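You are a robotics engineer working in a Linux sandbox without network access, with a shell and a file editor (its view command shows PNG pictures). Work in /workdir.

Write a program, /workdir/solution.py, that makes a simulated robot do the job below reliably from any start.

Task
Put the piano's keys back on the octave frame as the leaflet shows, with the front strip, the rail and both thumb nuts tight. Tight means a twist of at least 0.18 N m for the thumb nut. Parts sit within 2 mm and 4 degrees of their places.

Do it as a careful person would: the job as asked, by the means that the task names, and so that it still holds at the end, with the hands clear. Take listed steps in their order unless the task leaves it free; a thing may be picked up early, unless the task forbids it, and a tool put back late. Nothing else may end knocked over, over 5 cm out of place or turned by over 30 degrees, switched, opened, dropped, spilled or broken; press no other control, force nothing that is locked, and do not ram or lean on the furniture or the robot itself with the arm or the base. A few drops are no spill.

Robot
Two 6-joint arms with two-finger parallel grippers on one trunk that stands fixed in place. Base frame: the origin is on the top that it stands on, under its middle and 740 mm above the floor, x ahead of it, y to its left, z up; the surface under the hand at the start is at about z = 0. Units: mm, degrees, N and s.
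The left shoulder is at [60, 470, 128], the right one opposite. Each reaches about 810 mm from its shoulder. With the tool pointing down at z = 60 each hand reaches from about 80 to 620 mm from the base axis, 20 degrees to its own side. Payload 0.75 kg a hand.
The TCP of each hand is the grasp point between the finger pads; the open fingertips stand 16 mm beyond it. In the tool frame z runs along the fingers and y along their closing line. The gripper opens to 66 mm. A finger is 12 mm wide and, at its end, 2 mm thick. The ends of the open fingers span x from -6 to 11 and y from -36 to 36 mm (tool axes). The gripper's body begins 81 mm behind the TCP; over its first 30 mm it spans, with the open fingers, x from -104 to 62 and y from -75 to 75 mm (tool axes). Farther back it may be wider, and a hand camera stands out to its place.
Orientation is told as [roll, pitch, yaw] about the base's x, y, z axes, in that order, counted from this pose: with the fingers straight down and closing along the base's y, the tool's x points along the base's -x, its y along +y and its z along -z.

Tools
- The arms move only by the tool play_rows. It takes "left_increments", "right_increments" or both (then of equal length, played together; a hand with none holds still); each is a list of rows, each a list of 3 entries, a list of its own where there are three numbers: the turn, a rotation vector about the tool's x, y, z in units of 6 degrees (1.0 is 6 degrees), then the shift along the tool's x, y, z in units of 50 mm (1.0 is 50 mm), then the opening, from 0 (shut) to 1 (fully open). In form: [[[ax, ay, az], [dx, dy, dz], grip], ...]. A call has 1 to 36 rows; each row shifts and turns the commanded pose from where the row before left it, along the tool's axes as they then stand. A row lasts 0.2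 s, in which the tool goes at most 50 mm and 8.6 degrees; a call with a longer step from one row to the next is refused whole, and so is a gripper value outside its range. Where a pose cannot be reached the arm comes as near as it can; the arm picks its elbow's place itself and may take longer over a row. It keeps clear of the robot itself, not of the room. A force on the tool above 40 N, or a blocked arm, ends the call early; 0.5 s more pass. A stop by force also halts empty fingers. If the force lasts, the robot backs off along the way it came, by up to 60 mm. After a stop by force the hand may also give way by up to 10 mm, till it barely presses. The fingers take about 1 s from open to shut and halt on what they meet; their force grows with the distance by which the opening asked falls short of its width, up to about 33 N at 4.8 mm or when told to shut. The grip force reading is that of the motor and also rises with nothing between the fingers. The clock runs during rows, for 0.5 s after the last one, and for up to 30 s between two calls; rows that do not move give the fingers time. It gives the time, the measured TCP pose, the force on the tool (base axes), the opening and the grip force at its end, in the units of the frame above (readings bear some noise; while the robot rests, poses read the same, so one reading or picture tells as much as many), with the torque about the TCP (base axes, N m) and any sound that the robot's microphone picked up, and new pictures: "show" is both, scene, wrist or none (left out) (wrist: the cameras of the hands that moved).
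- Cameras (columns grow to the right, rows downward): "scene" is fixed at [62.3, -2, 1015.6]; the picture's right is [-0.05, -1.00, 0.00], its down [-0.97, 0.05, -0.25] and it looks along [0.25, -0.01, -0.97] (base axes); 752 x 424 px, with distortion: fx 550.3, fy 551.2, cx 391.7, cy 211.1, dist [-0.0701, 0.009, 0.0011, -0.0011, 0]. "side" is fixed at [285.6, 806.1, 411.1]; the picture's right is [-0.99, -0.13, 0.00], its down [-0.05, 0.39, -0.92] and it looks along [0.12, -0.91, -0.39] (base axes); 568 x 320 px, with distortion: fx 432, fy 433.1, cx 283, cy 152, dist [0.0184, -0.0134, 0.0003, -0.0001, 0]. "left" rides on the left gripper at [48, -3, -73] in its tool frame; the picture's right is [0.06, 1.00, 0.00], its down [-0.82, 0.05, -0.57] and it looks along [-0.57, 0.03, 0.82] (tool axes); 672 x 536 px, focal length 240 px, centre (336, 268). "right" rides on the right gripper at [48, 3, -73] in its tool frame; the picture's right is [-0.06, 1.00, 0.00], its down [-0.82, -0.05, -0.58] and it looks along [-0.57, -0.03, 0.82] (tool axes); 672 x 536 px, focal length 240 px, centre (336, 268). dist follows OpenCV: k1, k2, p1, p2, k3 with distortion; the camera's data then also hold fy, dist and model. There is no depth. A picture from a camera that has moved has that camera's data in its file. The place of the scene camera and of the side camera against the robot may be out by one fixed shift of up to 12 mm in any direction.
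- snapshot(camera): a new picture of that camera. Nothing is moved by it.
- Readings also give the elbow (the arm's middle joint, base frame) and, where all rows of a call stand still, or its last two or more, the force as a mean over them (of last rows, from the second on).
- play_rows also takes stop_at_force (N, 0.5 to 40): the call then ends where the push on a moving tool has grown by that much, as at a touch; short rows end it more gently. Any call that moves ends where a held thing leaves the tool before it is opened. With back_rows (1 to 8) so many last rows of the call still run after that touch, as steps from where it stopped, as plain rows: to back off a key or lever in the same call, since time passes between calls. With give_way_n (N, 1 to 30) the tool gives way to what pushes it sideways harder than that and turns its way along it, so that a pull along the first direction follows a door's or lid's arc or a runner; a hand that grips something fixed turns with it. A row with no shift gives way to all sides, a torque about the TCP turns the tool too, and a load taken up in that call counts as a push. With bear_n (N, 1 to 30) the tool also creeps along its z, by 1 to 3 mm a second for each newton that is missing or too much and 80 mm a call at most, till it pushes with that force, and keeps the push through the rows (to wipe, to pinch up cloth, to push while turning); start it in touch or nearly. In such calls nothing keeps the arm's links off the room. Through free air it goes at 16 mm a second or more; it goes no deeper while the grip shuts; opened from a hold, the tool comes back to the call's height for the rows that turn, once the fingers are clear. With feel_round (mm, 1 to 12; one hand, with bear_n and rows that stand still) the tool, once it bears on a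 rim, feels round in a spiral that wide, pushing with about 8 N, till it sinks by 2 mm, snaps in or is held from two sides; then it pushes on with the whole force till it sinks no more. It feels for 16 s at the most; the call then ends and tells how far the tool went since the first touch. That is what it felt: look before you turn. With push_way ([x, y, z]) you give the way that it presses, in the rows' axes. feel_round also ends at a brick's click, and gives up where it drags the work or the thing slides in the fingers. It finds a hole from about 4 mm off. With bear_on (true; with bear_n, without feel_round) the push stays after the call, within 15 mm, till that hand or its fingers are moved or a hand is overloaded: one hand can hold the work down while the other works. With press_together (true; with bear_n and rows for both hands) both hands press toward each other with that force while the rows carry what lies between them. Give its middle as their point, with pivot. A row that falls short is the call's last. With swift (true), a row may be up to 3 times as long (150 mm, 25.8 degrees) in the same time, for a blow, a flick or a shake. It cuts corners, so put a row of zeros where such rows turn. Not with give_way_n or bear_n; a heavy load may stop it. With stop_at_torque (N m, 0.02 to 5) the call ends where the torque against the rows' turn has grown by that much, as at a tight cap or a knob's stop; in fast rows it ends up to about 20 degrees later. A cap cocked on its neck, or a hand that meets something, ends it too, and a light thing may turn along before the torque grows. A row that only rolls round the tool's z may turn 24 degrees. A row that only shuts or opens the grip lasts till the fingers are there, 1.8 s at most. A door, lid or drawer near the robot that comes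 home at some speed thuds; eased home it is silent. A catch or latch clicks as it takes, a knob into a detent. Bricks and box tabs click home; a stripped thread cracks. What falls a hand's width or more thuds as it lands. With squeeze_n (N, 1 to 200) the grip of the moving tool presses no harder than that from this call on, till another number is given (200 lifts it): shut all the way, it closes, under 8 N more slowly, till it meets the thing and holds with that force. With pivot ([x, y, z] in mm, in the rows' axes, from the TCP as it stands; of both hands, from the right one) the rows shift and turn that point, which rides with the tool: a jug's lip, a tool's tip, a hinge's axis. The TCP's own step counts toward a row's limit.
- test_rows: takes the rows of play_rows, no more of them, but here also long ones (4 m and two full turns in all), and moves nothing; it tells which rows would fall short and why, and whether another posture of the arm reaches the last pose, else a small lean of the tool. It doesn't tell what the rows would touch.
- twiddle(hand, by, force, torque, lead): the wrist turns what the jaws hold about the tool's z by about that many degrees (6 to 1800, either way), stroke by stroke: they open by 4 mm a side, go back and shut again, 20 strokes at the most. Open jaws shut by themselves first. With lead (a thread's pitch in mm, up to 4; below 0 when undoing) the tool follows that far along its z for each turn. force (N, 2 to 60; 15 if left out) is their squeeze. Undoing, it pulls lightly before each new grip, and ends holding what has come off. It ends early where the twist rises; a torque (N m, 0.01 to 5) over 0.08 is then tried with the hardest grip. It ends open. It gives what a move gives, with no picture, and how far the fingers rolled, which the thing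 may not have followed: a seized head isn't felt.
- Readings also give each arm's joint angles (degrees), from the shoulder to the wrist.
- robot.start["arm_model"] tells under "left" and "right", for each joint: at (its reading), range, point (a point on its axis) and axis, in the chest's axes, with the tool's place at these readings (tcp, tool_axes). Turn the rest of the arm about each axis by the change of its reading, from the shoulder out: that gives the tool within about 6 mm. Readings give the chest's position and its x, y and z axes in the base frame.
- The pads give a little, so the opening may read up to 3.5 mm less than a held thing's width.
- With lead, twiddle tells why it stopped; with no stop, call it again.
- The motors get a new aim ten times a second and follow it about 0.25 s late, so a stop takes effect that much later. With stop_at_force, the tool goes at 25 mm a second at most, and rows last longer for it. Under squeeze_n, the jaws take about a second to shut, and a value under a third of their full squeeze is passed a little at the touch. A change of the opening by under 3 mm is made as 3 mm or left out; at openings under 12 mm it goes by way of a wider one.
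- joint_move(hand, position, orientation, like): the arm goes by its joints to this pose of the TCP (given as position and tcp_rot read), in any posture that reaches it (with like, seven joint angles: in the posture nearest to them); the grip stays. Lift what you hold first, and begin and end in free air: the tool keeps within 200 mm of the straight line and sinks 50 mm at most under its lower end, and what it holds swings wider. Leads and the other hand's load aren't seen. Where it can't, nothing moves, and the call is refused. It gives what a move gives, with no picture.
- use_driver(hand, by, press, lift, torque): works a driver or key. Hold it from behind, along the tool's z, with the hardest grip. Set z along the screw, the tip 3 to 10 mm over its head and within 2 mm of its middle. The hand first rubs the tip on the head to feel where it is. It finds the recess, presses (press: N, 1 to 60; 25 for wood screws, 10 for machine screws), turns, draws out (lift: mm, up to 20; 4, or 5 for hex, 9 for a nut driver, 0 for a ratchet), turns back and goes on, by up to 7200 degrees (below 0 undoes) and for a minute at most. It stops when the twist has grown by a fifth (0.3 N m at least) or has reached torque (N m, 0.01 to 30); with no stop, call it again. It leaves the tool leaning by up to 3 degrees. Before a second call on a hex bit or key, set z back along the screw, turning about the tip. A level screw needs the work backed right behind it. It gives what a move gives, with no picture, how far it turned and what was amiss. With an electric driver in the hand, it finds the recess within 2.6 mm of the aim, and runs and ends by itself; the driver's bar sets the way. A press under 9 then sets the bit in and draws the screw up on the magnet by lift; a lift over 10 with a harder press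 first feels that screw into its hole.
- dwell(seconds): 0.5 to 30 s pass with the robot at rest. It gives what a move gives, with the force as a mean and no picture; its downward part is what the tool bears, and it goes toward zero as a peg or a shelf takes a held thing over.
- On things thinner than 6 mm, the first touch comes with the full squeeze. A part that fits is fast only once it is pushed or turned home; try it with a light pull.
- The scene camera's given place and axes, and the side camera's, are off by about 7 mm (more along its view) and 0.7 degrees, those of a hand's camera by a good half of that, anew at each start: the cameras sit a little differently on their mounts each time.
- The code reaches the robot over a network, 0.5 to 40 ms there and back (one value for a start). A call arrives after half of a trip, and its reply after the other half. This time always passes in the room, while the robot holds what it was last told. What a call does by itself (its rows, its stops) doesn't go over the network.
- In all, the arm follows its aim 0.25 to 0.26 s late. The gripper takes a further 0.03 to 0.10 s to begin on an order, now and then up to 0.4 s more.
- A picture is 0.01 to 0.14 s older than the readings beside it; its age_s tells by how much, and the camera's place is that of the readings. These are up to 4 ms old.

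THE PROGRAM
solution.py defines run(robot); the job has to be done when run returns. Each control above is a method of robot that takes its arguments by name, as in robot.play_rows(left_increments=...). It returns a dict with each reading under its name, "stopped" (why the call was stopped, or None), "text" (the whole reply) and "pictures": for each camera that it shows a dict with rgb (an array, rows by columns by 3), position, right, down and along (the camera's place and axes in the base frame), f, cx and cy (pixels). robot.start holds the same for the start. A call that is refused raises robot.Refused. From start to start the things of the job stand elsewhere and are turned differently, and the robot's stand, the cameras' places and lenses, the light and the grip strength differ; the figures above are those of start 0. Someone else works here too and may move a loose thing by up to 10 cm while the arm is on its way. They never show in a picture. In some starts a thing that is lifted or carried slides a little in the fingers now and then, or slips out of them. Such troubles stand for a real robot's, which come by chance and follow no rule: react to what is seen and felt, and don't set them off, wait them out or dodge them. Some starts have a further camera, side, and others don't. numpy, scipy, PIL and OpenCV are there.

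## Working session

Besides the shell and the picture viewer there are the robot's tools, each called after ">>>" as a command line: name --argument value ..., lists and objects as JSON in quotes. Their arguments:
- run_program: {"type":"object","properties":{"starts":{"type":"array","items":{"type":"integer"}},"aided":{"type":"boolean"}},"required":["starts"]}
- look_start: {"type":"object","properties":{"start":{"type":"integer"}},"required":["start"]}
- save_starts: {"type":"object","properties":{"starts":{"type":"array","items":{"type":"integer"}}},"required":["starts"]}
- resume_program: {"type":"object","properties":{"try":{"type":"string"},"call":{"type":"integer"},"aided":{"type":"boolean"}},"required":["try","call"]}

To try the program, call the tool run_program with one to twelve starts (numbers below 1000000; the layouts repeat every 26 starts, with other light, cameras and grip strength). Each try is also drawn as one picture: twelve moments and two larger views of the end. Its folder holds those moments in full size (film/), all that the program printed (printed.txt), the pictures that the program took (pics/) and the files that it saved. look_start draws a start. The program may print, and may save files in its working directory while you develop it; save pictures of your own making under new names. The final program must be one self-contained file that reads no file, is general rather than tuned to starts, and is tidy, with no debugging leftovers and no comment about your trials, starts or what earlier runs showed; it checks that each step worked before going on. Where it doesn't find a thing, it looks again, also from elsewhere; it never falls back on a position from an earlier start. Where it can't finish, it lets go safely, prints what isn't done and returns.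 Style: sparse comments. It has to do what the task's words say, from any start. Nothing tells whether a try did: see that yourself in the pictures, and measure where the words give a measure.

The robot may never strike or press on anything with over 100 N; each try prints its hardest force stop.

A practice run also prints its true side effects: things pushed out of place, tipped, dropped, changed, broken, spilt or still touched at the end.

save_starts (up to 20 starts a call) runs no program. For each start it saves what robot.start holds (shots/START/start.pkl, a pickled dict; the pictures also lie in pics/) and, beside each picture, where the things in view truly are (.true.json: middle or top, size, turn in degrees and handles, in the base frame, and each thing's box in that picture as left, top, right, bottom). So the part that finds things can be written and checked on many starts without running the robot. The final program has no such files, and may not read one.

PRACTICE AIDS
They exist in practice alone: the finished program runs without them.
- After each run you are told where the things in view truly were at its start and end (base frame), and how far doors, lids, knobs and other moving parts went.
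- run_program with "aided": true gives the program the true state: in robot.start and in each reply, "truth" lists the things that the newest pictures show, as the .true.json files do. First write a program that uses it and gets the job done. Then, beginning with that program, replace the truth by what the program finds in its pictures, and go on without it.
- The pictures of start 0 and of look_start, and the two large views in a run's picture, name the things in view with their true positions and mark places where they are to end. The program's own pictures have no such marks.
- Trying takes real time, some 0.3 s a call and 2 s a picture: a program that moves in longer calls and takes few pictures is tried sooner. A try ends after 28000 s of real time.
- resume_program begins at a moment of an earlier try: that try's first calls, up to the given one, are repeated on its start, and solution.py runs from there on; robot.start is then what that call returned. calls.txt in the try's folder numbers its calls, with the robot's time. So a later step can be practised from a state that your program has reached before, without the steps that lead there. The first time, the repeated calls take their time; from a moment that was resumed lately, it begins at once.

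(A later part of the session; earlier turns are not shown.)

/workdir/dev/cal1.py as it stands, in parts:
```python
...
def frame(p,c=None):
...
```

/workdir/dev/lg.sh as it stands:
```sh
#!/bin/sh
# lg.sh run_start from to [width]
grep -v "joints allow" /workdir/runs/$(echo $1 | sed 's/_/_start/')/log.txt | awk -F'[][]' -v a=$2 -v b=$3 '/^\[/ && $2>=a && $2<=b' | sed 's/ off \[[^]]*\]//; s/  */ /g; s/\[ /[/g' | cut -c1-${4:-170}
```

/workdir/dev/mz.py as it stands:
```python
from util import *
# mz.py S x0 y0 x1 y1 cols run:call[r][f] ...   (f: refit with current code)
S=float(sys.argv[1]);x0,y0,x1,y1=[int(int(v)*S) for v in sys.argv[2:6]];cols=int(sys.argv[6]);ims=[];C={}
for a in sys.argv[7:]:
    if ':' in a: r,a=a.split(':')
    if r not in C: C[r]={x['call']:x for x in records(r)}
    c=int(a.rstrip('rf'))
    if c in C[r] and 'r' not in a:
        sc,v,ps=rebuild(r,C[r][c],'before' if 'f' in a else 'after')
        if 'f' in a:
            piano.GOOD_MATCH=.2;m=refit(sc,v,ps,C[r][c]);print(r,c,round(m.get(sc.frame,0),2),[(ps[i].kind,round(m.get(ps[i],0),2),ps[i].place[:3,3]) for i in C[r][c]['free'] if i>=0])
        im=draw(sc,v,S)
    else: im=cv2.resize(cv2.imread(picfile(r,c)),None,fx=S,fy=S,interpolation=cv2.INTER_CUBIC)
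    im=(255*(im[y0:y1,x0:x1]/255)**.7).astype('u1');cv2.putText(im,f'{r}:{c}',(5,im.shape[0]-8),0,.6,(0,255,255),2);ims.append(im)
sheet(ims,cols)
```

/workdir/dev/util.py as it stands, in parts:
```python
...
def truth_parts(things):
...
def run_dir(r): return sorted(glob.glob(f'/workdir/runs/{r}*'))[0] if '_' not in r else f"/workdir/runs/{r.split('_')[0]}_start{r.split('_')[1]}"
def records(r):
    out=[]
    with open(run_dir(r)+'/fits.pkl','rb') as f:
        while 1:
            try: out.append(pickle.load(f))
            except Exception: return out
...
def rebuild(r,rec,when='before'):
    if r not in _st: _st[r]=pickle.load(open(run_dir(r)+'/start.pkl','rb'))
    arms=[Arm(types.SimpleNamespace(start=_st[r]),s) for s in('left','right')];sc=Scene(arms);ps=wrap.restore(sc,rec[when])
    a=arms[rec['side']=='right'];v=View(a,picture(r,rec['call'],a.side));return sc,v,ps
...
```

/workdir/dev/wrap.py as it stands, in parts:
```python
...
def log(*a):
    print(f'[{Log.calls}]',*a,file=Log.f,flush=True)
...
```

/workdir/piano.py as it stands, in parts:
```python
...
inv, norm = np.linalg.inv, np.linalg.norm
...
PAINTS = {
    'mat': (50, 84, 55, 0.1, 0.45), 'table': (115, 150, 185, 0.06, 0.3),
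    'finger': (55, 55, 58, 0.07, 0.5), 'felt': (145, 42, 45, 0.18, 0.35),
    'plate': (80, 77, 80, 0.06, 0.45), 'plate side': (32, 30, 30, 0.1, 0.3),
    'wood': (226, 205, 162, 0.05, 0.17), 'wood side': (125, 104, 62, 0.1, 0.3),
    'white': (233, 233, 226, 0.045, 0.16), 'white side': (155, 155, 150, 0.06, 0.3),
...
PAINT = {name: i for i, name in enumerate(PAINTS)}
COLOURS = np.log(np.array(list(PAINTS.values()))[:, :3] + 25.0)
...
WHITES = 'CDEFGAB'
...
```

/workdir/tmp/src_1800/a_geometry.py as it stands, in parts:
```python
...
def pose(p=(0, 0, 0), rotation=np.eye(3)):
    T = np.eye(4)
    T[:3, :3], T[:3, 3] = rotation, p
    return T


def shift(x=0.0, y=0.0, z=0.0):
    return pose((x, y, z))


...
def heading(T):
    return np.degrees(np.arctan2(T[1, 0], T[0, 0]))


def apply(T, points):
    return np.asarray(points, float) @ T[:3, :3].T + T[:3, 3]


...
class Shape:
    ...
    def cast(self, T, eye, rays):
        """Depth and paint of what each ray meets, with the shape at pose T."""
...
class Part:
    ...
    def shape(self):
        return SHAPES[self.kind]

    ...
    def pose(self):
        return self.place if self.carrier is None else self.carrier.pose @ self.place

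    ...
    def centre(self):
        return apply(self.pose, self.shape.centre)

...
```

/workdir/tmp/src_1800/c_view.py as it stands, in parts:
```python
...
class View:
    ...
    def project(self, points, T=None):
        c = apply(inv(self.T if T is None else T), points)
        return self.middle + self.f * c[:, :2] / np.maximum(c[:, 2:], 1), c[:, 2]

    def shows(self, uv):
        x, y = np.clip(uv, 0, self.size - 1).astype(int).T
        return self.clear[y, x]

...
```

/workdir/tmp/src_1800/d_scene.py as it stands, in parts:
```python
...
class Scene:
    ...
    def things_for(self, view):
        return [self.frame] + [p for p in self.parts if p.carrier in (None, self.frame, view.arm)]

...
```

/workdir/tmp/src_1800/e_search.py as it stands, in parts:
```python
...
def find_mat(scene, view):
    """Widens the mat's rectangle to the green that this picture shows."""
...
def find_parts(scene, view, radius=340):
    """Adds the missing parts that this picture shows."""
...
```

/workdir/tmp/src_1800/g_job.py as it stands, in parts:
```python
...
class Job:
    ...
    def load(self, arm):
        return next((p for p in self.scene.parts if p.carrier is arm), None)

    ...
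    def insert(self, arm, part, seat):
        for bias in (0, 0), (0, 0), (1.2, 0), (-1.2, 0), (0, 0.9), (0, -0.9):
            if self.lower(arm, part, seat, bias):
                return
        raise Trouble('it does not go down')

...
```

View /workdir/tmp/a.jpg

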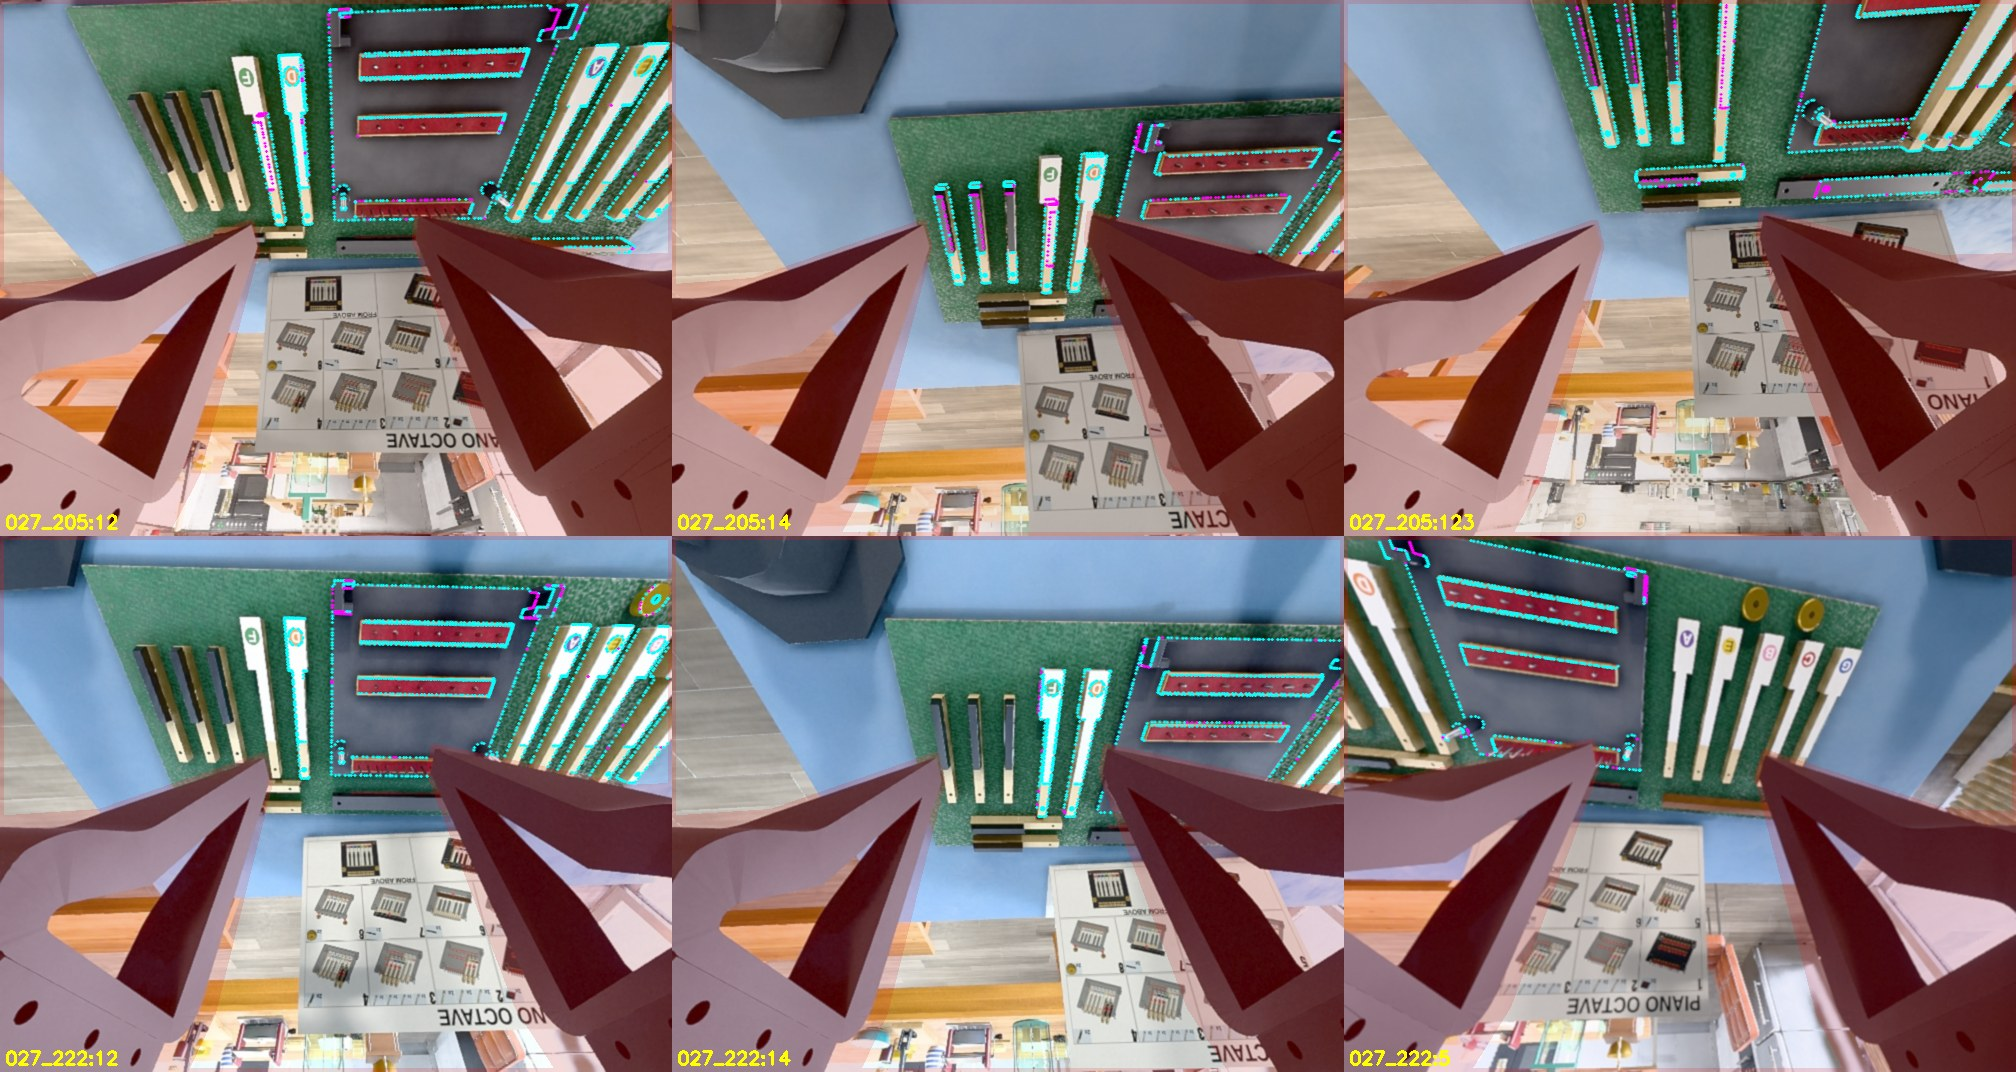

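```bash
cd /workdir && dev/lg.sh 027_226 400 418 150; dev/lg.sh 027_219 455 469 190;  python dev/mz.py 1 0 0 672 400 3 027_226:390 412 416f 027_219:462 468f 520f
```

```text
[400] fit r fr 0.86 black 0.96 hand [-81.1 0.3 21.8] [-0.6 0.2 -0.2] [318.6 -64.1 100.4] F [304.5 -27.4] -3.2 1.2s
[400] black [26.6 26.3 26.4] [-0.7 -1.5 -0.7 -1.0] [1.2 2.1 2.9] 0 | fr 0.86 black 0.96 hand [-81.1 0.3 21.8] [-0.6 0.2 -0.2] fz -0.2
[402] fit r fr 0.82 black 0.96 hand [-81.2 0.3 21.8] [-0.6 0.2 -0.2] [319.3 -62.7 100.2] F [304.4 -27.4] -3.2 0.8s
[402] black [26.5 26.0 26.1] [0.1 0.9 0.1 0.4] [1.2 1.4 3.1] 0 | fr 0.82 black 0.96 hand [-81.2 0.3 21.8] [-0.6 0.2 -0.2] fz 1.5
[404] fit r fr 0.82 black 0.97 hand [-81.2 0.3 21.8] [-0.6 0.1 -0.2] [319.0 -62.9 100.1] F [304.4 -27.4] -3.2 0.8s
[404] black [26.3 26.0 26.0] [-0.2 0.6 -0.2 0.2] [1.4 1.3 3.2] 0 | fr 0.82 black 0.97 hand [-81.2 0.3 21.8] [-0.6 0.1 -0.2] fz 0.5
[406] fit r fr 0.81 black 0.95 hand [-81.3 0.4 21.8] [-0.6 0.0 0.0] [319.4 -62.2 99.3] F [304.4 -27.4] -3.2 1.3s
[406] black [25.8 24.9 25.0] [0.2 1.0 0.2 1.0] [1.1 0.4 0.2] 0 | fr 0.81 black 0.95 hand [-81.3 0.4 21.8] [-0.6 0.0 0.0] fz 3.3
[408] fit r fr 0.81 black 0.96 hand [-81.3 0.3 21.8] [-0.5 -0.3 0.2] [319.5 -62.5 95.2] F [304.4 -27.4] -3.1 0.8s
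[408] black [22.1 20.6 20.9] [0.5 0.3 0.5 0.8] [0.8 -0.0 0.9] 0 | fr 0.81 black 0.96 hand [-81.3 0.3 21.8] [-0.5 -0.3 0.2] fz 1.4
[410] fit r fr 0.82 black 0.96 hand [-81.3 0.3 21.8] [-0.5 -0.3 0.3] [319.6 -62.6 94.9] F [304.4 -27.4] -3.1 1.8s
[410] black [21.8 20.4 20.6] [0.5 0.1 0.6 0.8] [0.7 -0.3 1.3] 0 | fr 0.82 black 0.96 hand [-81.3 0.3 21.8] [-0.5 -0.3 0.3] fz 2.9
[412] fit r fr 0.82 black 0.95 hand [-81.3 0.2 21.8] [-0.5 -0.3 0.2] [319.6 -62.6 94.9] F [304.4 -27.4] -3.1 0.7s
[412] black [21.7 20.4 20.6] [0.5 0.1 0.5 0.7] [0.6 -0.6 1.3] 0 | fr 0.82 black 0.95 hand [-81.3 0.2 21.8] [-0.5 -0.3 0.2] fz 1.4
[414] fit r fr 0.63 black 0.96 hand [-81.2 0.2 21.8] [-0.5 -0.3 0.3] [319.7 -63.4 94.9] F [304.2 -27.5] -3.2 0.9s
[414] black [21.7 20.4 20.6] [0.8 -0.0 0.8 -0.4] [0.6 -0.0 1.4] 0 | fr 0.63 black 0.96 hand [-81.2 0.2 21.8] [-0.5 -0.3 0.3] fz 1.0
[416] fit r fr 0.51 black 0.83 hand [-81.3 0.2 21.9] [-0.5 -0.3 0.2] [319.9 -63.1 92.2] F [304.2 -27.5] -3.2 0.9s
[416] fit r fr 0.49 black 0.83 hand [-81.3 0.2 22.0] [-0.6 -0.4 0.2] [319.9 -63.1 92.2] F [304.2 -27.5] -3.2 1.5s
[416] TROUBLE in lower the frame is not where it was
[416] put_down right black t=609
[455] fit l fr 0.71 strip 1.00 [448.8 291.9 67.8] F [281.9 -24.0] 0.6 0.1s
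[457] fit l fr 0.62 strip 0.95 [450.3 293.5 47.0] F [281.9 -24.0] 0.6 0.2s
[458] lower left strip (0, 0) t=652
[460] fit l fr 0.89 strip 0.85 hand [-55.6 0.1 18.5] [-0.0 0.0 0.0] [178.7 21.6 104.8] F [282.2 -24.0] 0.5 0.9s
[462] fit l fr 0.87 strip 0.85 hand [-55.5 -0.0 18.5] [0.0 0.0 0.1] [178.1 23.1 93.1] F [282.3 -24.0] 0.5 0.8s
[462] strip [31.5 37.1] [0.6 -1.3 4.3 -0.2] [0.0 0.0 0.0] 11 | fr 0.87 strip 0.85 hand [-55.5 -0.0 18.5] [0.0 0.0 0.1] fz 1.6
[464] fit l fr 0.88 strip 0.83 hand [-55.5 -0.0 18.5] [0.0 0.0 0.1] [178.8 23.2 87.0] F [282.3 -24.1] 0.5 0.6s
[464] strip [25.1 31.6] [0.5 -0.3 4.2 0.6] [-0.3 0.5 -1.0] 11 | fr 0.88 strip 0.83 hand [-55.5 -0.0 18.5] [0.0 0.0 0.1] fz 2.3
[466] fit l fr 0.90 strip 0.64 hand [-55.5 -0.1 18.5] [0.0 0.0 0.0] [178.9 23.2 81.7] F [282.2 -24.0] 0.5 0.7s
[466] fit l fr 0.90 strip 0.74 hand [-55.4 -0.0 18.4] [-0.0 0.1 0.0] [178.9 23.2 81.6] F [282.2 -24.0] 0.5 0.9s
[466] strip [20.0 26.3] [0.5 -0.2 4.2 0.8] [-0.2 0.9 -0.9] 11 | fr 0.90 strip 0.74 hand [-55.4 -0.0 18.4] [-0.0 0.1 0.0] fz 1.5
[468] fit l fr 0.90 strip 0.48 hand [-55.4 -0.0 18.4] [-0.0 0.1 0.0] [178.9 23.6 79.2] F [282.3 -24.0] 0.5 0.7s
[468] fit l fr 0.89 strip 0.44 hand [-55.4 -0.0 18.4] [-0.0 0.1 0.0] [178.9 23.7 79.2] F [282.3 -24.0] 0.5 1.5s
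[468] TROUBLE in lower the held part is not as expected
[468] put_down left strip t=665[ WARN:0@0.349] global loadsave.cpp:275 findDecoder imread_(''): can't open/read file: check file path/integrity
Traceback (most recent call last):
  File "/workdir/dev/mz.py", line 13, in <module>
    else: im=cv2.resize(cv2.imread(picfile(r,c)),None,fx=S,fy=S,interpolation=cv2.INTER_CUBIC)
             ~~~~~~~~~~^^^^^^^^^^^^^^^^^^^^^^^^^^^^^^^^^^^^^^^^^^^^^^^^^^^^^^^^^^^^^^^^^^^^^^^
cv2.error: OpenCV(4.12.0) /io/opencv/modules/imgproc/src/resize.cpp:4208: error: (-215:Assertion failed) !ssize.empty() in function 'resize'
```

View /workdir/tmp/a.jpg

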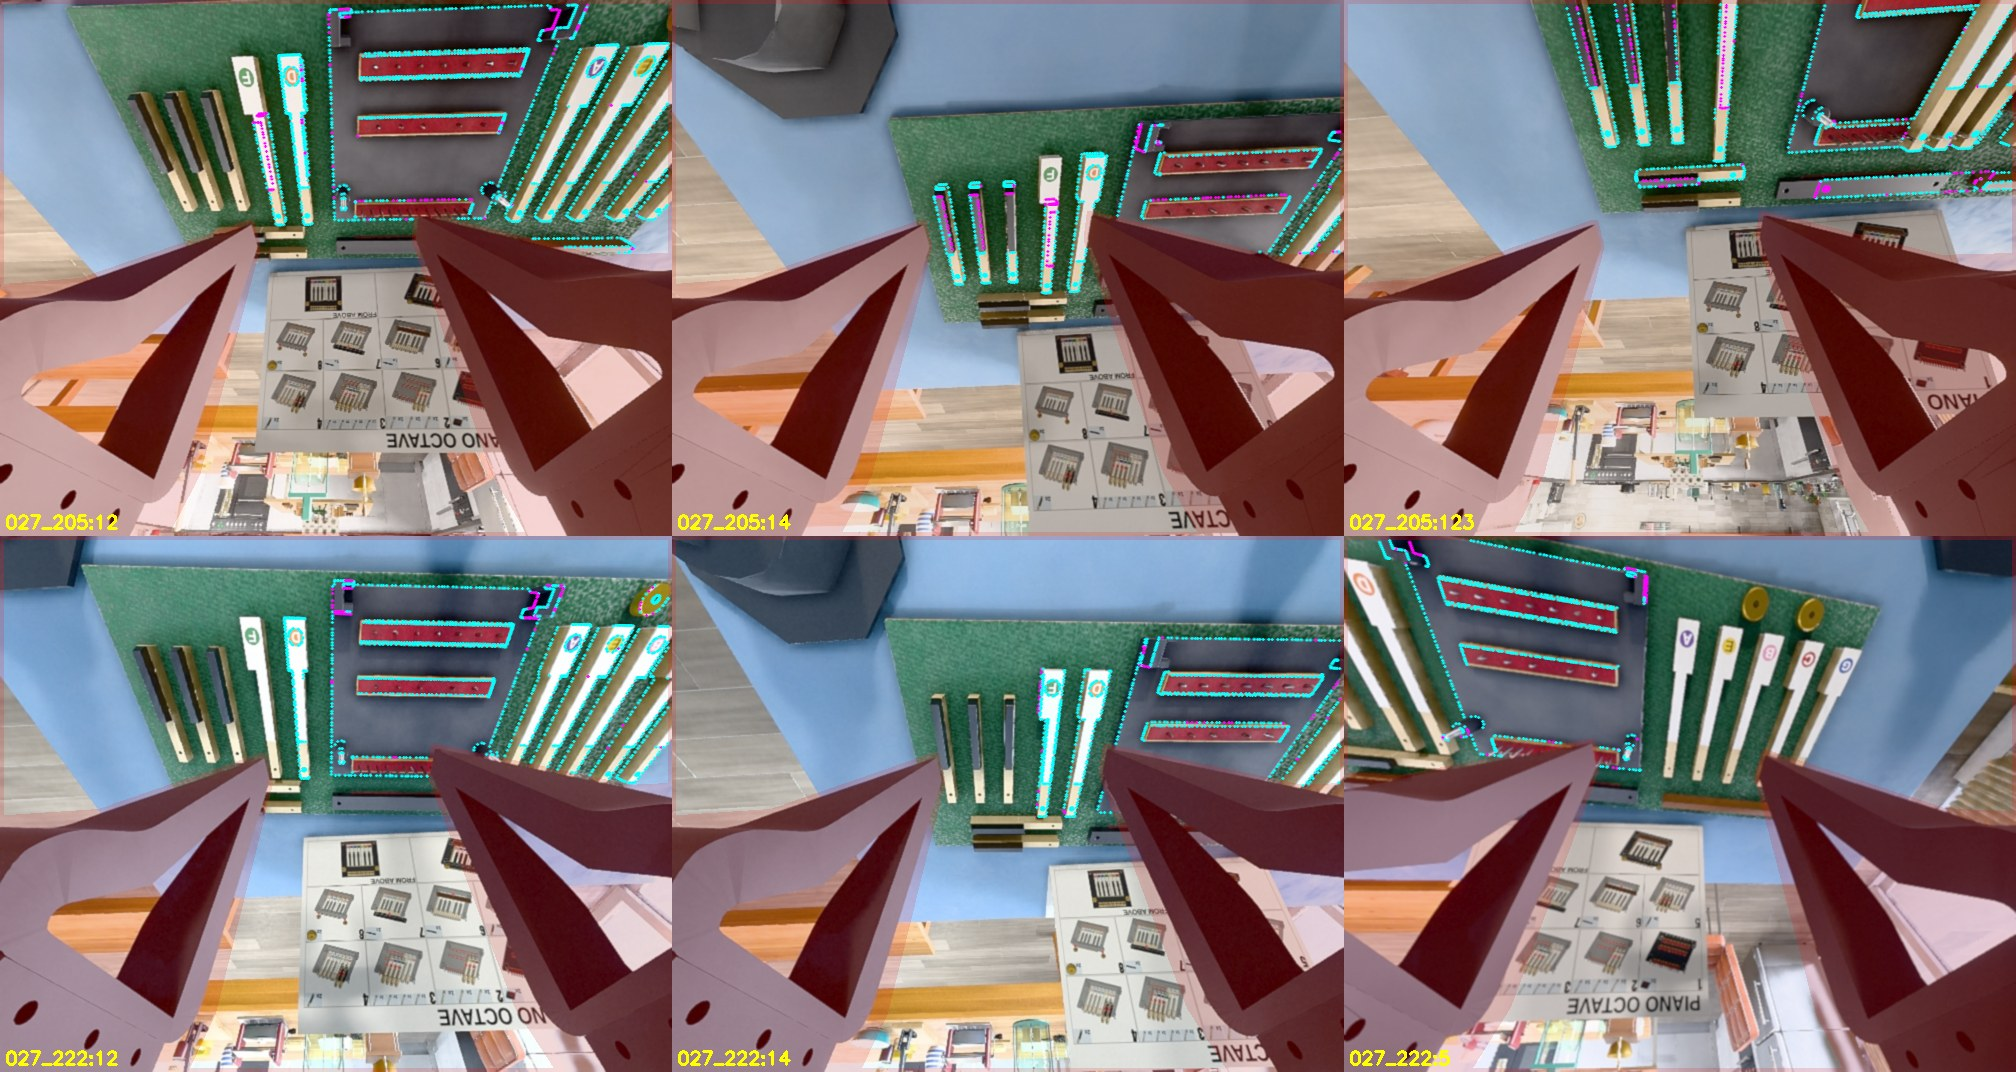

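```bash
cd /workdir && python dev/mz.py 1.4 100 0 572 400 3 027_226:412 416r 416f 027_219:462 468r 468f
```

```text
027_226 416 0.49 [('black', np.float64(0.83), array([-76.43,  -0.33,  37.47]))]
027_219 468 0.89 [('strip', np.float64(0.44), array([-50.49,   0.00,  34.46]))]
```

View /workdir/tmp/a.jpg

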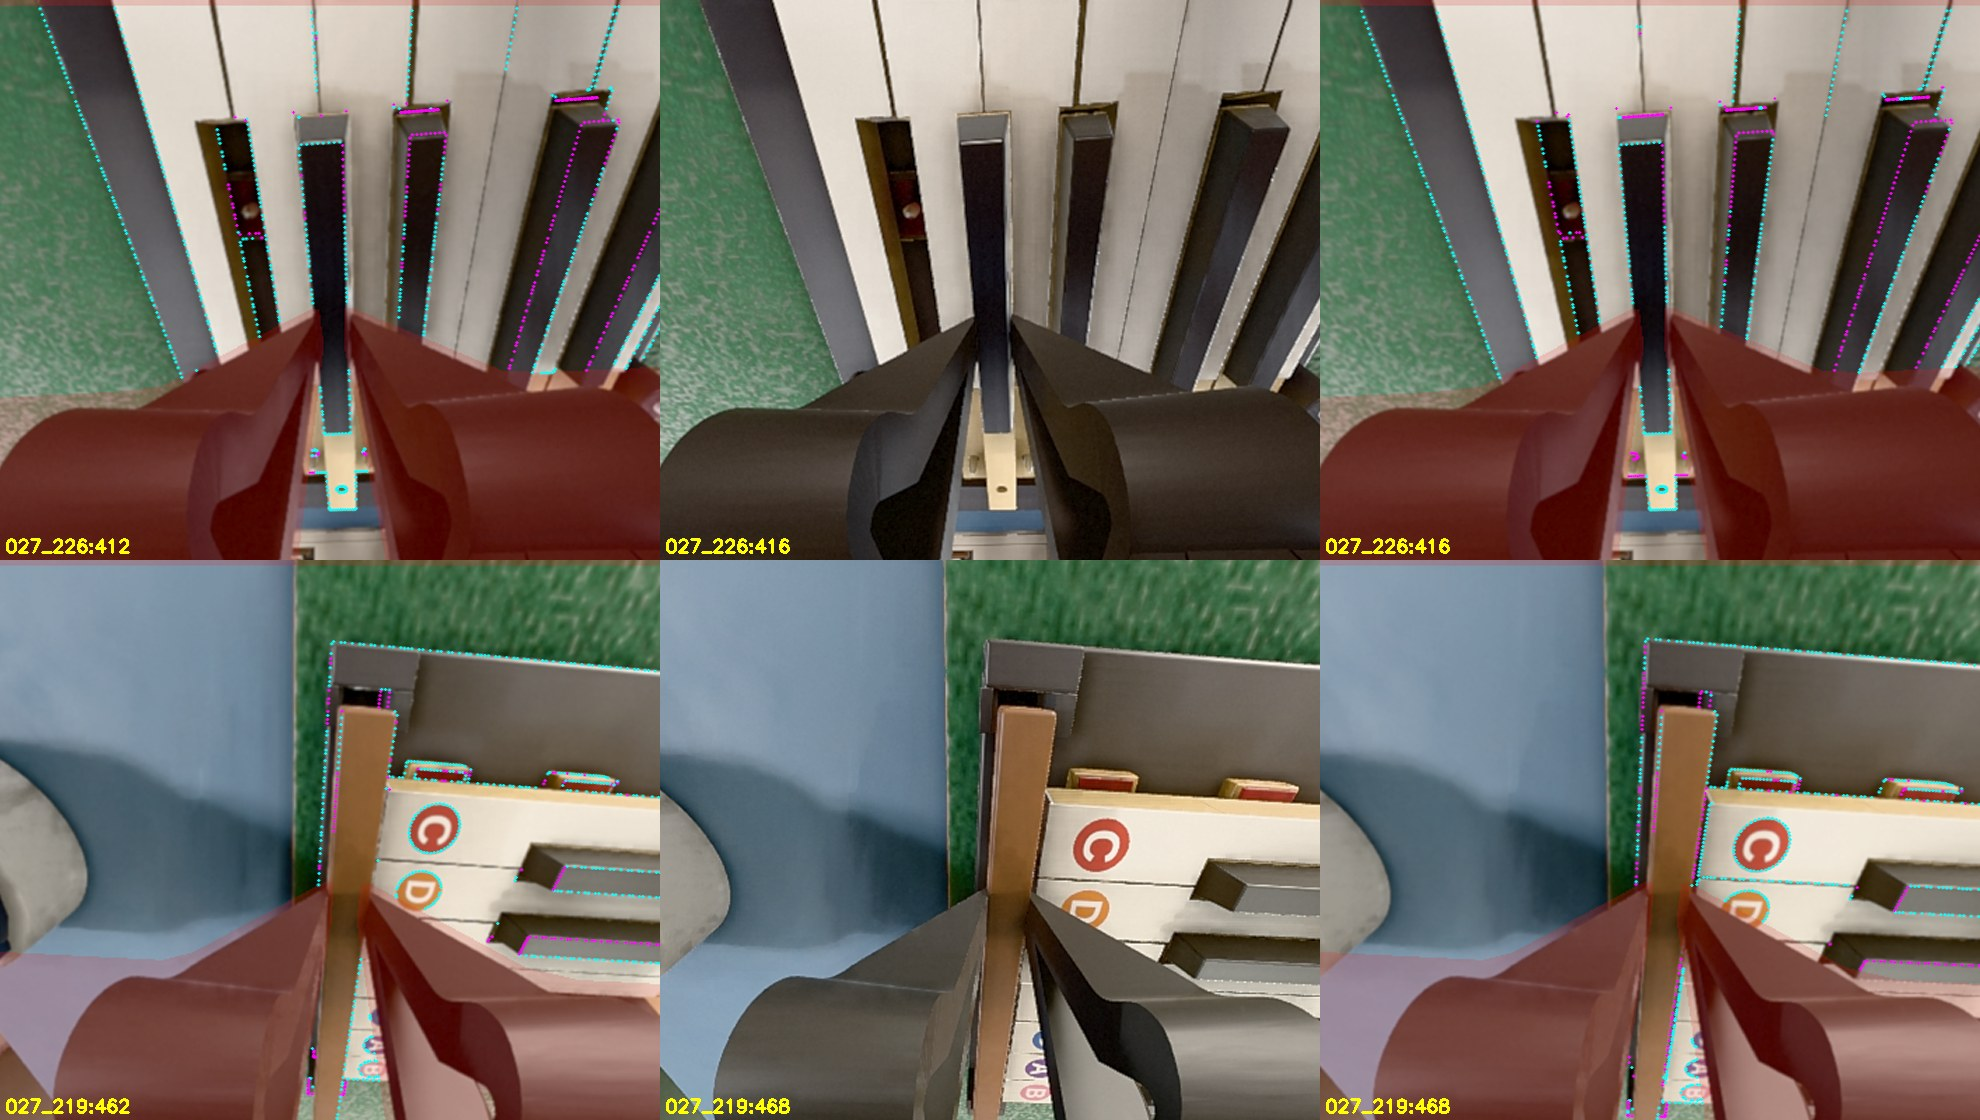

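```bash
cd /workdir && ls runs | tr '\n' ' '; echo; for d in runs/*; do [ -f $d/fits.pkl ] && echo -n "$(basename $d):$(ls $d/pics | grep -c png) "; done; echo; python - <<'E'
import sys;sys.path.insert(0,'dev')
from util import *
for s in range(26):
    th=truth_parts(json.load(open(f'/workdir/shots/{s}/pics/000_scene.true.json'))['things']);F=th[0].pose
    print(s,F[:2,3].round(),round(heading(F)),' '.join(f"{p.kind[:2]}{apply(inv(F),p.centre)[:2].round().astype(int).tolist()}".replace(' ','') for p in th[1:])) if s<5 or s>22 else 0
E
```

```text
002_start1 004_start0 005_start0 006_start0 007_start0 008_start0 009_start0 010_start3 011_start1 011_start11 011_start12 011_start13 011_start17 011_start2 011_start5 011_start9 012_start0 012_start13 012_start3 012_start9 013_start0 013_start13 014_start0 014_start13 014_start9 015_start0 015_start1 016_start0 016_start1 016_start13 017_start0 017_start1 017_start10 017_start13 018_start0 018_start1 018_start13 018_start3 019_start0 019_start1 019_start13 019_start3 020_start0 020_start10 020_start3 021_start26 021_start27 021_start29 021_start39 022_start52 022_start55 022_start62 022_start65 023_start55 024_start55 025_start106 025_start109 025_start116 025_start121 026_start107 026_start114 026_start116 026_start121 027_start202 027_start204 027_start205 027_start207 027_start215 027_start219 027_start222 027_start226 
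015_start0:20 015_start1:60 016_start0:136 016_start1:20 016_start13:59 017_start0:14 017_start1:131 017_start10:21 017_start13:155 018_start0:6 018_start1:6 018_start13:6 018_start3:6 019_start0:45 019_start1:201 019_start13:26 019_start3:69 020_start0:103 020_start10:63 020_start3:33 021_start26:56 021_start27:125 021_start29:20 021_start39:251 022_start52:142 022_start55:106 022_start62:112 022_start65:20 023_start55:12 024_start55:84 025_start106:224 025_start109:235 025_start116:241 025_start121:301 026_start107:82 026_start114:80 026_start116:78 026_start121:79 027_start202:277 027_start204:273 027_start205:63 027_start207:304 027_start215:291 027_start219:333 027_start222:151 027_start226:276 
0 [302.00 -34.00] 1 C[15,315] bl[21,-258] D[19,-160] bl[21,-300] E[17,215] F[19,-210] bl[21,-342] G[15,365] bl[140,-243] A[17,165] bl[182,-243] B[17,265] st[167,265] ra[168,1] nu[-109,299]
1 [302.00 -30.00] -3 C[19,315] bl[19,-257] D[17,-159] bl[18,-299] E[19,215] F[18,-209] bl[18,-342] G[20,366] bl[137,-244] A[19,165] bl[179,-244] B[19,265] st[169,265] ra[168,0] nu[-106,301]
2 [303.00 -20.00] -1 C[18,314] bl[20,-258] D[18,-160] bl[20,-300] E[19,214] F[18,-210] bl[19,-342] G[19,364] bl[138,-244] A[19,164] bl[180,-245] B[18,264] st[168,265] ra[168,0] nu[-106,300]
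3 [311.00  25.00] -1 C[17,314] bl[20,-258] D[18,-160] bl[20,-300] E[17,214] F[18,-210] bl[19,-342] G[18,364] bl[138,-243] A[18,164] bl[180,-244] B[17,264] st[167,265] ra[168,0] nu[-118,312]
4 [289.00   2.00] -3 C[20,315] bl[18,-258] D[17,-160] bl[17,-301] E[20,214] F[17,-210] bl[17,-343] G[21,365] bl[137,-245] A[24,149] bl[179,-246] B[20,264] st[170,263] ra[168,-1] nu[-105,300]
23 [303.00 -12.00] -1 C[19,314] bl[19,-259] D[18,-161] bl[19,-301] E[19,214] F[18,-211] bl[18,-343] G[20,364] bl[137,-244] A[19,164] bl[179,-245] B[19,264] st[169,264] ra[168,-1] nu[-105,300]
24 [289.00  -1.00] -2 C[19,315] bl[18,-258] D[17,-159] bl[18,-300] E[18,215] F[17,-210] bl[18,-342] G[19,365] bl[138,-244] A[18,165] bl[179,-245] B[19,265] st[169,264] ra[168,0] nu[-106,300]
25 [292.00  12.00] -2 C[19,315] bl[18,-259] D[18,-160] bl[18,-301] E[18,215] F[17,-211] bl[18,-343] G[19,365] bl[137,-245] A[18,165] bl[179,-245] B[19,265] st[169,264] ra[168,-1] nu[-106,300]
```

```bash
cd /workdir && cat > dev/paint.py <<'E'
from util import *
out=[]
for d in sorted(glob.glob('/workdir/runs/02[1-7]_*')):
    r=os.path.basename(d).replace('start','')
    if r in('023_55','024_55') : continue
    R={x['call']:x for x in records(r)};cs=sorted(R)
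    cs=[c for c in cs if not any(p[2]==R[c]['side'] for p in R[c]['before']['parts'])]
    for c in cs[::2]:
        rec=R[c]
        try: sc,v,ps=rebuild(r,rec,'after')
        except Exception as e: continue
        good=[sc.frame if i<0 else ps[i] for i,m in rec['match'].items() if m>.75]
        if not good or sc.mat is None: continue
        th=sc.things_for(v);y,x=np.mgrid[2:400:3,2:670:3];uv=np.c_[x.ravel(),y.ravel()].astype(float)
        dep,pa,ow=sc.cast(v,uv,th);key=(pa+100*(ow+1)).reshape(x.shape).astype(np.float32)
        ok=(cv2.dilate(key,np.ones((1,3)))==cv2.erode(key,np.ones((1,3)))).ravel()&v.shows(uv)&(dep<480)
        col=v.log[y.ravel(),x.ravel()]
        for k in np.unique(key.ravel()[ok]).astype(int):
            o=k//100-1;m=ok&(key.ravel()==k)
            if m.sum()<6 or (o>=0 and th[o] not in good): continue
            kind='ground' if o<0 else th[o].kind+('@' if th[o].carrier else '')
            out.append((r,rec['side'],c,kind,list(PAINTS)[k%100],m.sum(),np.median(col[m],0),v.T[2,3]))
    print(r,len(out),flush=True,end='; ')
pickle.dump(out,open('/workdir/tmp/paint.pkl','wb'))
E
time python dev/paint.py; cat > dev/paint2.py <<'E'
from util import *
import collections
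D=pickle.load(open('/workdir/tmp/paint.pkl','rb'));G=collections.defaultdict(list)
for r,s,c,k,p,n,col,z in D:
    if '@' not in k and p not in WHITES: G[p,z>280].append(col)
for (p,hi),c in sorted(G.items()):
    c=np.array(c);off=c-COLOURS[PAINT[p]];hue=off[:,::2]-off[:,1:2];l=off.mean(1);q=lambda a:np.percentile(a,[1,10,50,90,99])
    d=(hue**2).sum(1)/PAINTS[p][3]**2+(l/PAINTS[p][4])**2
    if len(c)>30: print(f'{p:11s}{"hi" if hi else "lo"} {len(c):4d}',(np.exp(np.median(c,0))-25).round().astype(int),'rg',q(hue[:,0]),'bg',q(hue[:,1]),'l',q(l),'d>7:',round((d>7).mean(),2))
E
python dev/paint2.py | sed 's/  */ /g'
```

```text
021_26 344; 021_27 674; 021_29 807; 021_39 1312; 022_52 2416; 022_55 3050; 022_62 3816; 022_65 4000; 025_106 4770; 025_109 5577; 025_116 6300; 025_121 7327; 026_107 7807; 026_114 8211; 026_116 8759; 026_121 9325; 027_202 10142; 027_204 10825; 027_205 11095; 027_207 12010; 027_215 12932; 027_219 13582; 027_222 14035; 027_226 14708; black lo 360 [46 47 50] rg [-0.17 -0.08 -0.02 0.04 0.12] bg [-0.11 -0.06 0.05 0.12 0.25] l [-0.82 -0.60 -0.02 0.38 0.95] d>7: 0.15
black hi 93 [57 57 60] rg [-0.24 -0.06 -0.01 0.03 0.05] bg [-0.36 0.02 0.05 0.07 0.19] l [-0.18 -0.06 0.11 0.32 0.47] d>7: 0.04
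black frontlo 229 [33 36 25] rg [-0.40 -0.26 -0.07 0.08 0.17] bg [-0.21 -0.14 0.01 0.27 0.50] l [-1.07 -0.92 -0.63 -0.32 -0.12] d>7: 0.06
bore lo 49 [1 1 1] rg [-0.08 -0.03 -0.01 0.00 0.01] bg [-0.11 -0.03 -0.01 0.00 0.01] l [-1.02 -1.02 -1.00 -0.97 -0.92] d>7: 0.04
brass lo 88 [167 124 17] rg [-0.10 -0.04 0.02 0.06 0.12] bg [-0.05 -0.01 0.15 0.61 0.99] l [-0.38 -0.08 0.22 0.53 0.83] d>7: 0.11
brass hi 79 [116 82 3] rg [-0.05 0.00 0.05 0.07 0.14] bg [-0.01 0.02 0.11 0.22 0.31] l [-0.32 -0.27 -0.13 0.17 0.49] d>7: 0.0
brass side lo 115 [59 60 4] rg [-0.33 -0.21 -0.10 0.08 0.20] bg [-0.39 -0.27 0.02 0.48 0.86] l [-0.28 -0.19 -0.00 0.35 0.60] d>7: 0.1
brass side hi 37 [59 58 1] rg [-0.22 -0.15 -0.08 -0.00 0.06] bg [-0.36 -0.28 -0.14 0.06 0.10] l [-0.28 -0.21 -0.10 0.08 0.13] d>7: 0.0
brown lo 99 [142 96 68] rg [-0.18 -0.11 -0.04 0.05 0.08] bg [-0.23 -0.17 -0.00 0.16 0.20] l [-0.34 -0.29 -0.03 0.45 0.60] d>7: 0.03
brown hi 52 [154 102 72] rg [-0.28 -0.26 -0.00 0.10 0.12] bg [-0.20 -0.09 0.02 0.20 0.24] l [-0.28 -0.11 0.02 0.50 0.72] d>7: 0.13
brown side lo 104 [69 36 6] rg [-0.19 -0.10 -0.01 0.10 0.11] bg [-0.25 -0.23 -0.10 0.01 0.11] l [-0.49 -0.41 -0.21 0.41 0.57] d>7: 0.02
brown side hi 59 [75 36 5] rg [-0.19 -0.05 0.01 0.12 0.12] bg [-0.27 -0.22 -0.15 0.00 0.22] l [-0.42 -0.35 -0.20 0.03 0.27] d>7: 0.08
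felt lo 253 [116 31 29] rg [-0.75 -0.40 -0.05 0.18 0.31] bg [-0.52 -0.24 -0.03 0.09 0.20] l [-1.13 -0.92 -0.21 0.27 0.51] d>7: 0.2
felt hi 93 [144 32 37] rg [-0.52 -0.32 0.12 0.29 0.37] bg [-0.28 -0.11 0.01 0.08 0.21] l [-1.09 -0.38 -0.09 0.14 0.36] d>7: 0.08
gloss lo 281 [29 24 9] rg [-0.44 -0.28 0.07 0.16 0.19] bg [-0.34 -0.26 -0.09 0.11 0.33] l [-1.25 -1.11 -0.89 -0.35 -0.11] d>7: 0.14
gloss hi 99 [28 21 11] rg [-0.22 -0.08 0.11 0.17 0.23] bg [-0.22 -0.14 0.03 0.18 0.31] l [-1.15 -1.01 -0.88 -0.71 0.84] d>7: 0.01
hole lo 80 [58 31 1] rg [0.03 0.08 0.24 0.44 0.54] bg [-0.75 -0.66 -0.45 0.09 0.19] l [-0.56 -0.50 -0.15 0.08 0.50] d>7: 1.0
mat lo 740 [49 87 58] rg [-0.33 -0.21 -0.04 0.06 0.15] bg [-0.27 -0.09 0.02 0.12 0.19] l [-0.84 -0.44 0.02 0.30 0.48] d>7: 0.09
mat hi 138 [48 83 56] rg [-0.18 -0.08 0.00 0.05 0.12] bg [-0.10 -0.06 0.03 0.10 0.15] l [-0.33 -0.23 -0.01 0.33 0.41] d>7: 0.0
plate lo 300 [54 52 53] rg [-0.11 -0.05 0.00 0.08 0.16] bg [-0.19 -0.10 -0.02 0.09 0.14] l [-0.93 -0.63 -0.30 0.05 0.39] d>7: 0.1
plate hi 129 [56 52 54] rg [-0.11 -0.05 0.01 0.08 0.13] bg [-0.13 -0.09 -0.01 0.06 0.13] l [-0.83 -0.52 -0.28 -0.01 0.27] d>7: 0.07
plate side lo 256 [22 24 21] rg [-0.46 -0.32 -0.09 0.09 0.29] bg [-0.52 -0.33 -0.07 0.13 0.23] l [-0.63 -0.48 -0.18 0.21 0.72] d>7: 0.37
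plate side hi 135 [24 23 24] rg [-0.32 -0.15 0.02 0.11 0.31] bg [-0.24 -0.13 0.02 0.15 0.23] l [-0.67 -0.50 -0.16 0.19 0.40] d>7: 0.13
rail lo 66 [67 67 70] rg [-0.10 -0.06 -0.03 0.02 0.10] bg [-0.11 -0.10 -0.01 0.02 0.10] l [-0.41 -0.32 -0.10 0.10 0.29] d>7: 0.0
steel hi 34 [198 199 194] rg [-0.04 -0.02 0.02 0.06 0.10] bg [-0.07 -0.03 -0.00 0.02 0.06] l [-0.17 -0.08 0.08 0.18 0.21] d>7: 0.0
table lo 702 [108 131 154] rg [-0.10 -0.03 0.03 0.21 0.32] bg [-0.26 -0.16 -0.03 0.04 0.10] l [-0.60 -0.37 -0.11 0.16 0.32] d>7: 0.21
table hi 138 [114 136 157] rg [-0.07 0.01 0.06 0.19 0.26] bg [-0.25 -0.16 -0.04 0.01 0.04] l [-0.37 -0.25 -0.08 0.13 0.21] d>7: 0.28
white lo 776 [244 241 230] rg [-0.05 -0.02 0.00 0.04 0.06] bg [-0.08 -0.05 -0.01 0.03 0.07] l [-0.21 -0.08 0.03 0.09 0.09] d>7: 0.0
white hi 476 [254 249 238] rg [-0.04 -0.00 0.01 0.05 0.06] bg [-0.08 -0.04 -0.01 0.03 0.05] l [-0.18 -0.08 0.06 0.09 0.09] d>7: 0.0
white side lo 73 [138 131 123] rg [-0.02 -0.00 0.04 0.13 0.16] bg [-0.29 -0.11 -0.05 -0.00 0.01] l [-0.95 -0.41 -0.15 0.34 0.40] d>7: 0.11
wood lo 1066 [239 213 164] rg [-0.09 -0.04 0.02 0.15 0.24] bg [-0.33 -0.13 -0.03 0.04 0.09] l [-1.75 -0.48 0.03 0.13 0.18] d>7: 0.2
wood hi 609 [250 219 168] rg [-0.09 -0.05 0.02 0.16 0.27] bg [-0.18 -0.10 -0.02 0.08 0.15] l [-0.60 -0.29 0.06 0.16 0.21] d>7: 0.2
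wood side lo 1245 [113 91 48] rg [-0.11 -0.06 0.00 0.11 0.18] bg [-0.41 -0.31 -0.08 0.09 0.22] l [-0.82 -0.52 -0.12 0.33 0.57] d>7: 0.23
wood side hi 567 [114 90 46] rg [-0.07 -0.02 0.04 0.11 0.19] bg [-0.31 -0.20 -0.07 0.08 0.12] l [-0.51 -0.35 -0.13 0.29 0.47] d>7: 0.08
real	1m26.008s
user	1m23.279s
sys	0m2.046s
```

```bash
cd /workdir && cat > dev/det2.py <<'E'
"""det2.py [-v] runs: each survey picture alone, from no parts; reports misses and false finds"""
from util import *
import collections
ALL='021_26 021_27 021_29 021_39 022_52 022_55 022_62 022_65 025_106 025_109 025_116 025_121 026_107 026_114 027_202 027_204 027_205 027_207 027_215 027_219 027_222 027_226'.split()
def survey_calls(r,limit=None):
    calls=[];sv=0
    for l in open(run_dir(r)+'/log.txt'):
        if '] survey' in l: sv=1
        elif '] pick' in l: sv=0
        elif sv and ' fit ' in l: calls.append(int(l[1:].split(']')[0]));sv=0
    return calls
def case(r,c,R=None):
    R=R or records(r);rec=[x for x in R if x['call']==c][-1];sc,v,ps=rebuild(r,rec,'after')
    if sc.mat is None: find_mat(sc,v)
    th=truth_parts(json.load(open(f"/workdir/shots/{int(r.split('_')[1])%26}/pics/000_scene.true.json"))['things'])
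    C=sc.frame.pose@inv(th[0].pose);th=th[1:];th.append(Part('nut',th[0].place*1));th[-1].place=inv(C)@sc.frame.pose@shift(-105,236,12)
    for t in th: t.place=C@t.place
    sc.parts=[p for p in sc.parts if p.carrier];th=[t for t in th if t.kind=='black' or all(p.kind!=t.kind for p in sc.parts)]
    return sc,v,th
def visible(v,t): return v.shows(v.project(apply(t.pose,t.shape.centre*[1,1,1.8]+np.linspace(-.53,.53,24)[:,None]*(t.shape.high-t.shape.low)*[1,0,0]))[0]).mean()
if __name__=='__main__':
  tot=collections.Counter();T=[]
  for r in [a for a in sys.argv[1:] if a[0]!='-'] or ALL:
    R=records(r);calls=survey_calls(r);calls=calls if r=='027_205' else [c for c in calls if c<(31 if r[:3]=='026' else 16)];out=[];ever=set()
    for c in calls:
        sc,v,th=case(r,c,R);n=len(sc.parts);t0=time.time();find_parts(sc,v);T.append(time.time()-t0);s='';used=set()
        for i,t in enumerate(th):
            e,p=min([(norm((p.centre-t.centre)[:2])+(abs((heading(p.pose)-heading(t.pose)+180)%360-180)>30)*50*(t.kind not in('nut','rail','strip')),j) for j,p in enumerate(sc.parts) if j>=n and (p.kind==t.kind or p.kind in WHITES and t.kind in WHITES)],default=(999,0))
            k='white' if t.kind in WHITES else t.kind;near=norm(t.centre[:2]-v.T[:2,3])<250
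            if e<24:
                used.add(p);tot[k,'ok' if e<9 else 'off']+=1;ever.add(i)
                if e>=9: s+=f' {t.kind}~{e:.0f}'
                if sc.parts[p].kind!=t.kind: s+=f' {t.kind}={sc.parts[p].kind}';tot[k,'name']+=1
            elif visible(v,t)>.85 and near: s+=f' -{t.kind}{i}';tot[k,'miss']+=1
        for j in range(n,len(sc.parts)):
            p=sc.parts[j]
            if j not in used and not(p.kind=='nut' and apply(inv(sc.frame.pose),p.centre)[0]<-60 and p.centre[1]>150): s+=f' FALSE {p.kind} {p.centre[:2].round()}';tot[p.kind,'false']+=1
        if s: out.append(f'{c}:{s};')
    print(r,*out,flush=True)
  print(' '.join(f'{a}/{b} {n}' for (a,b),n in sorted(tot.items())),'time',np.mean(T).round(1))
E
export OMP_NUM_THREADS=1; (python dev/det2.py 021_26 021_27 021_29 021_39 022_52 022_55 022_62 022_65 025_106 025_109 025_116 025_121 > tmp/d1.txt &  python dev/det2.py 026_107 026_114 027_202 027_204 027_205 027_207 027_215 027_219 027_222 027_226 > tmp/d2.txt; wait); cat tmp/d1.txt tmp/d2.txt | sed 's/\.00//g'
```

```text
021_26 7: -B11; 12: FALSE rail [467 -71];
021_27 5: nut~14; 7: nut~17; 12: -black1 -black3 -black6 FALSE rail [463 -83];
021_29 12: -black3 -black6;
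021_39 12: -black6;
022_52 12: -black1 -black3;
022_55 5: FALSE rail [466  62]; 12: -black3 -black6;
022_62
022_65 7: -A9; 12: -black3 -black6;
025_106 5: B=C;
025_109 12: -black1 -black3 -black6 FALSE black [352 207];
025_116
025_121 12: -black3 -black6;
black/false 1 black/miss 17 black/ok 75 nut/off 2 nut/ok 49 rail/false 3 strip/ok 12 white/miss 2 white/name 1 white/ok 159 time 4.0
026_107 5: D=C; 12: -black1 black~9;
026_114 5: -rail13; 12: -black6; 17: -black1;
027_202 12: -black1 -black3 -black6 FALSE black [345 210];
027_204 5: rail~18; 12: -black6;
027_205 5: FALSE black [ 369 -206]; 12: -black1 -black3; 123: -black7;
027_207 12: -black3 -black6 FALSE rail [457 -52];
027_215 12: -black3 -black6;
027_219 7: -C0 -B11; 12: -black3;
027_222 5: FALSE strip [489 269]; 12: -black1 -black3 -black6; 14: -black1 -black3 -black6;
027_226 12: -black1 -black3;
black/false 2 black/miss 23 black/off 1 black/ok 80 nut/ok 50 rail/false 1 rail/miss 1 rail/off 1 rail/ok 5 strip/false 1 strip/ok 13 white/miss 2 white/name 1 white/ok 147 time 3.8
```

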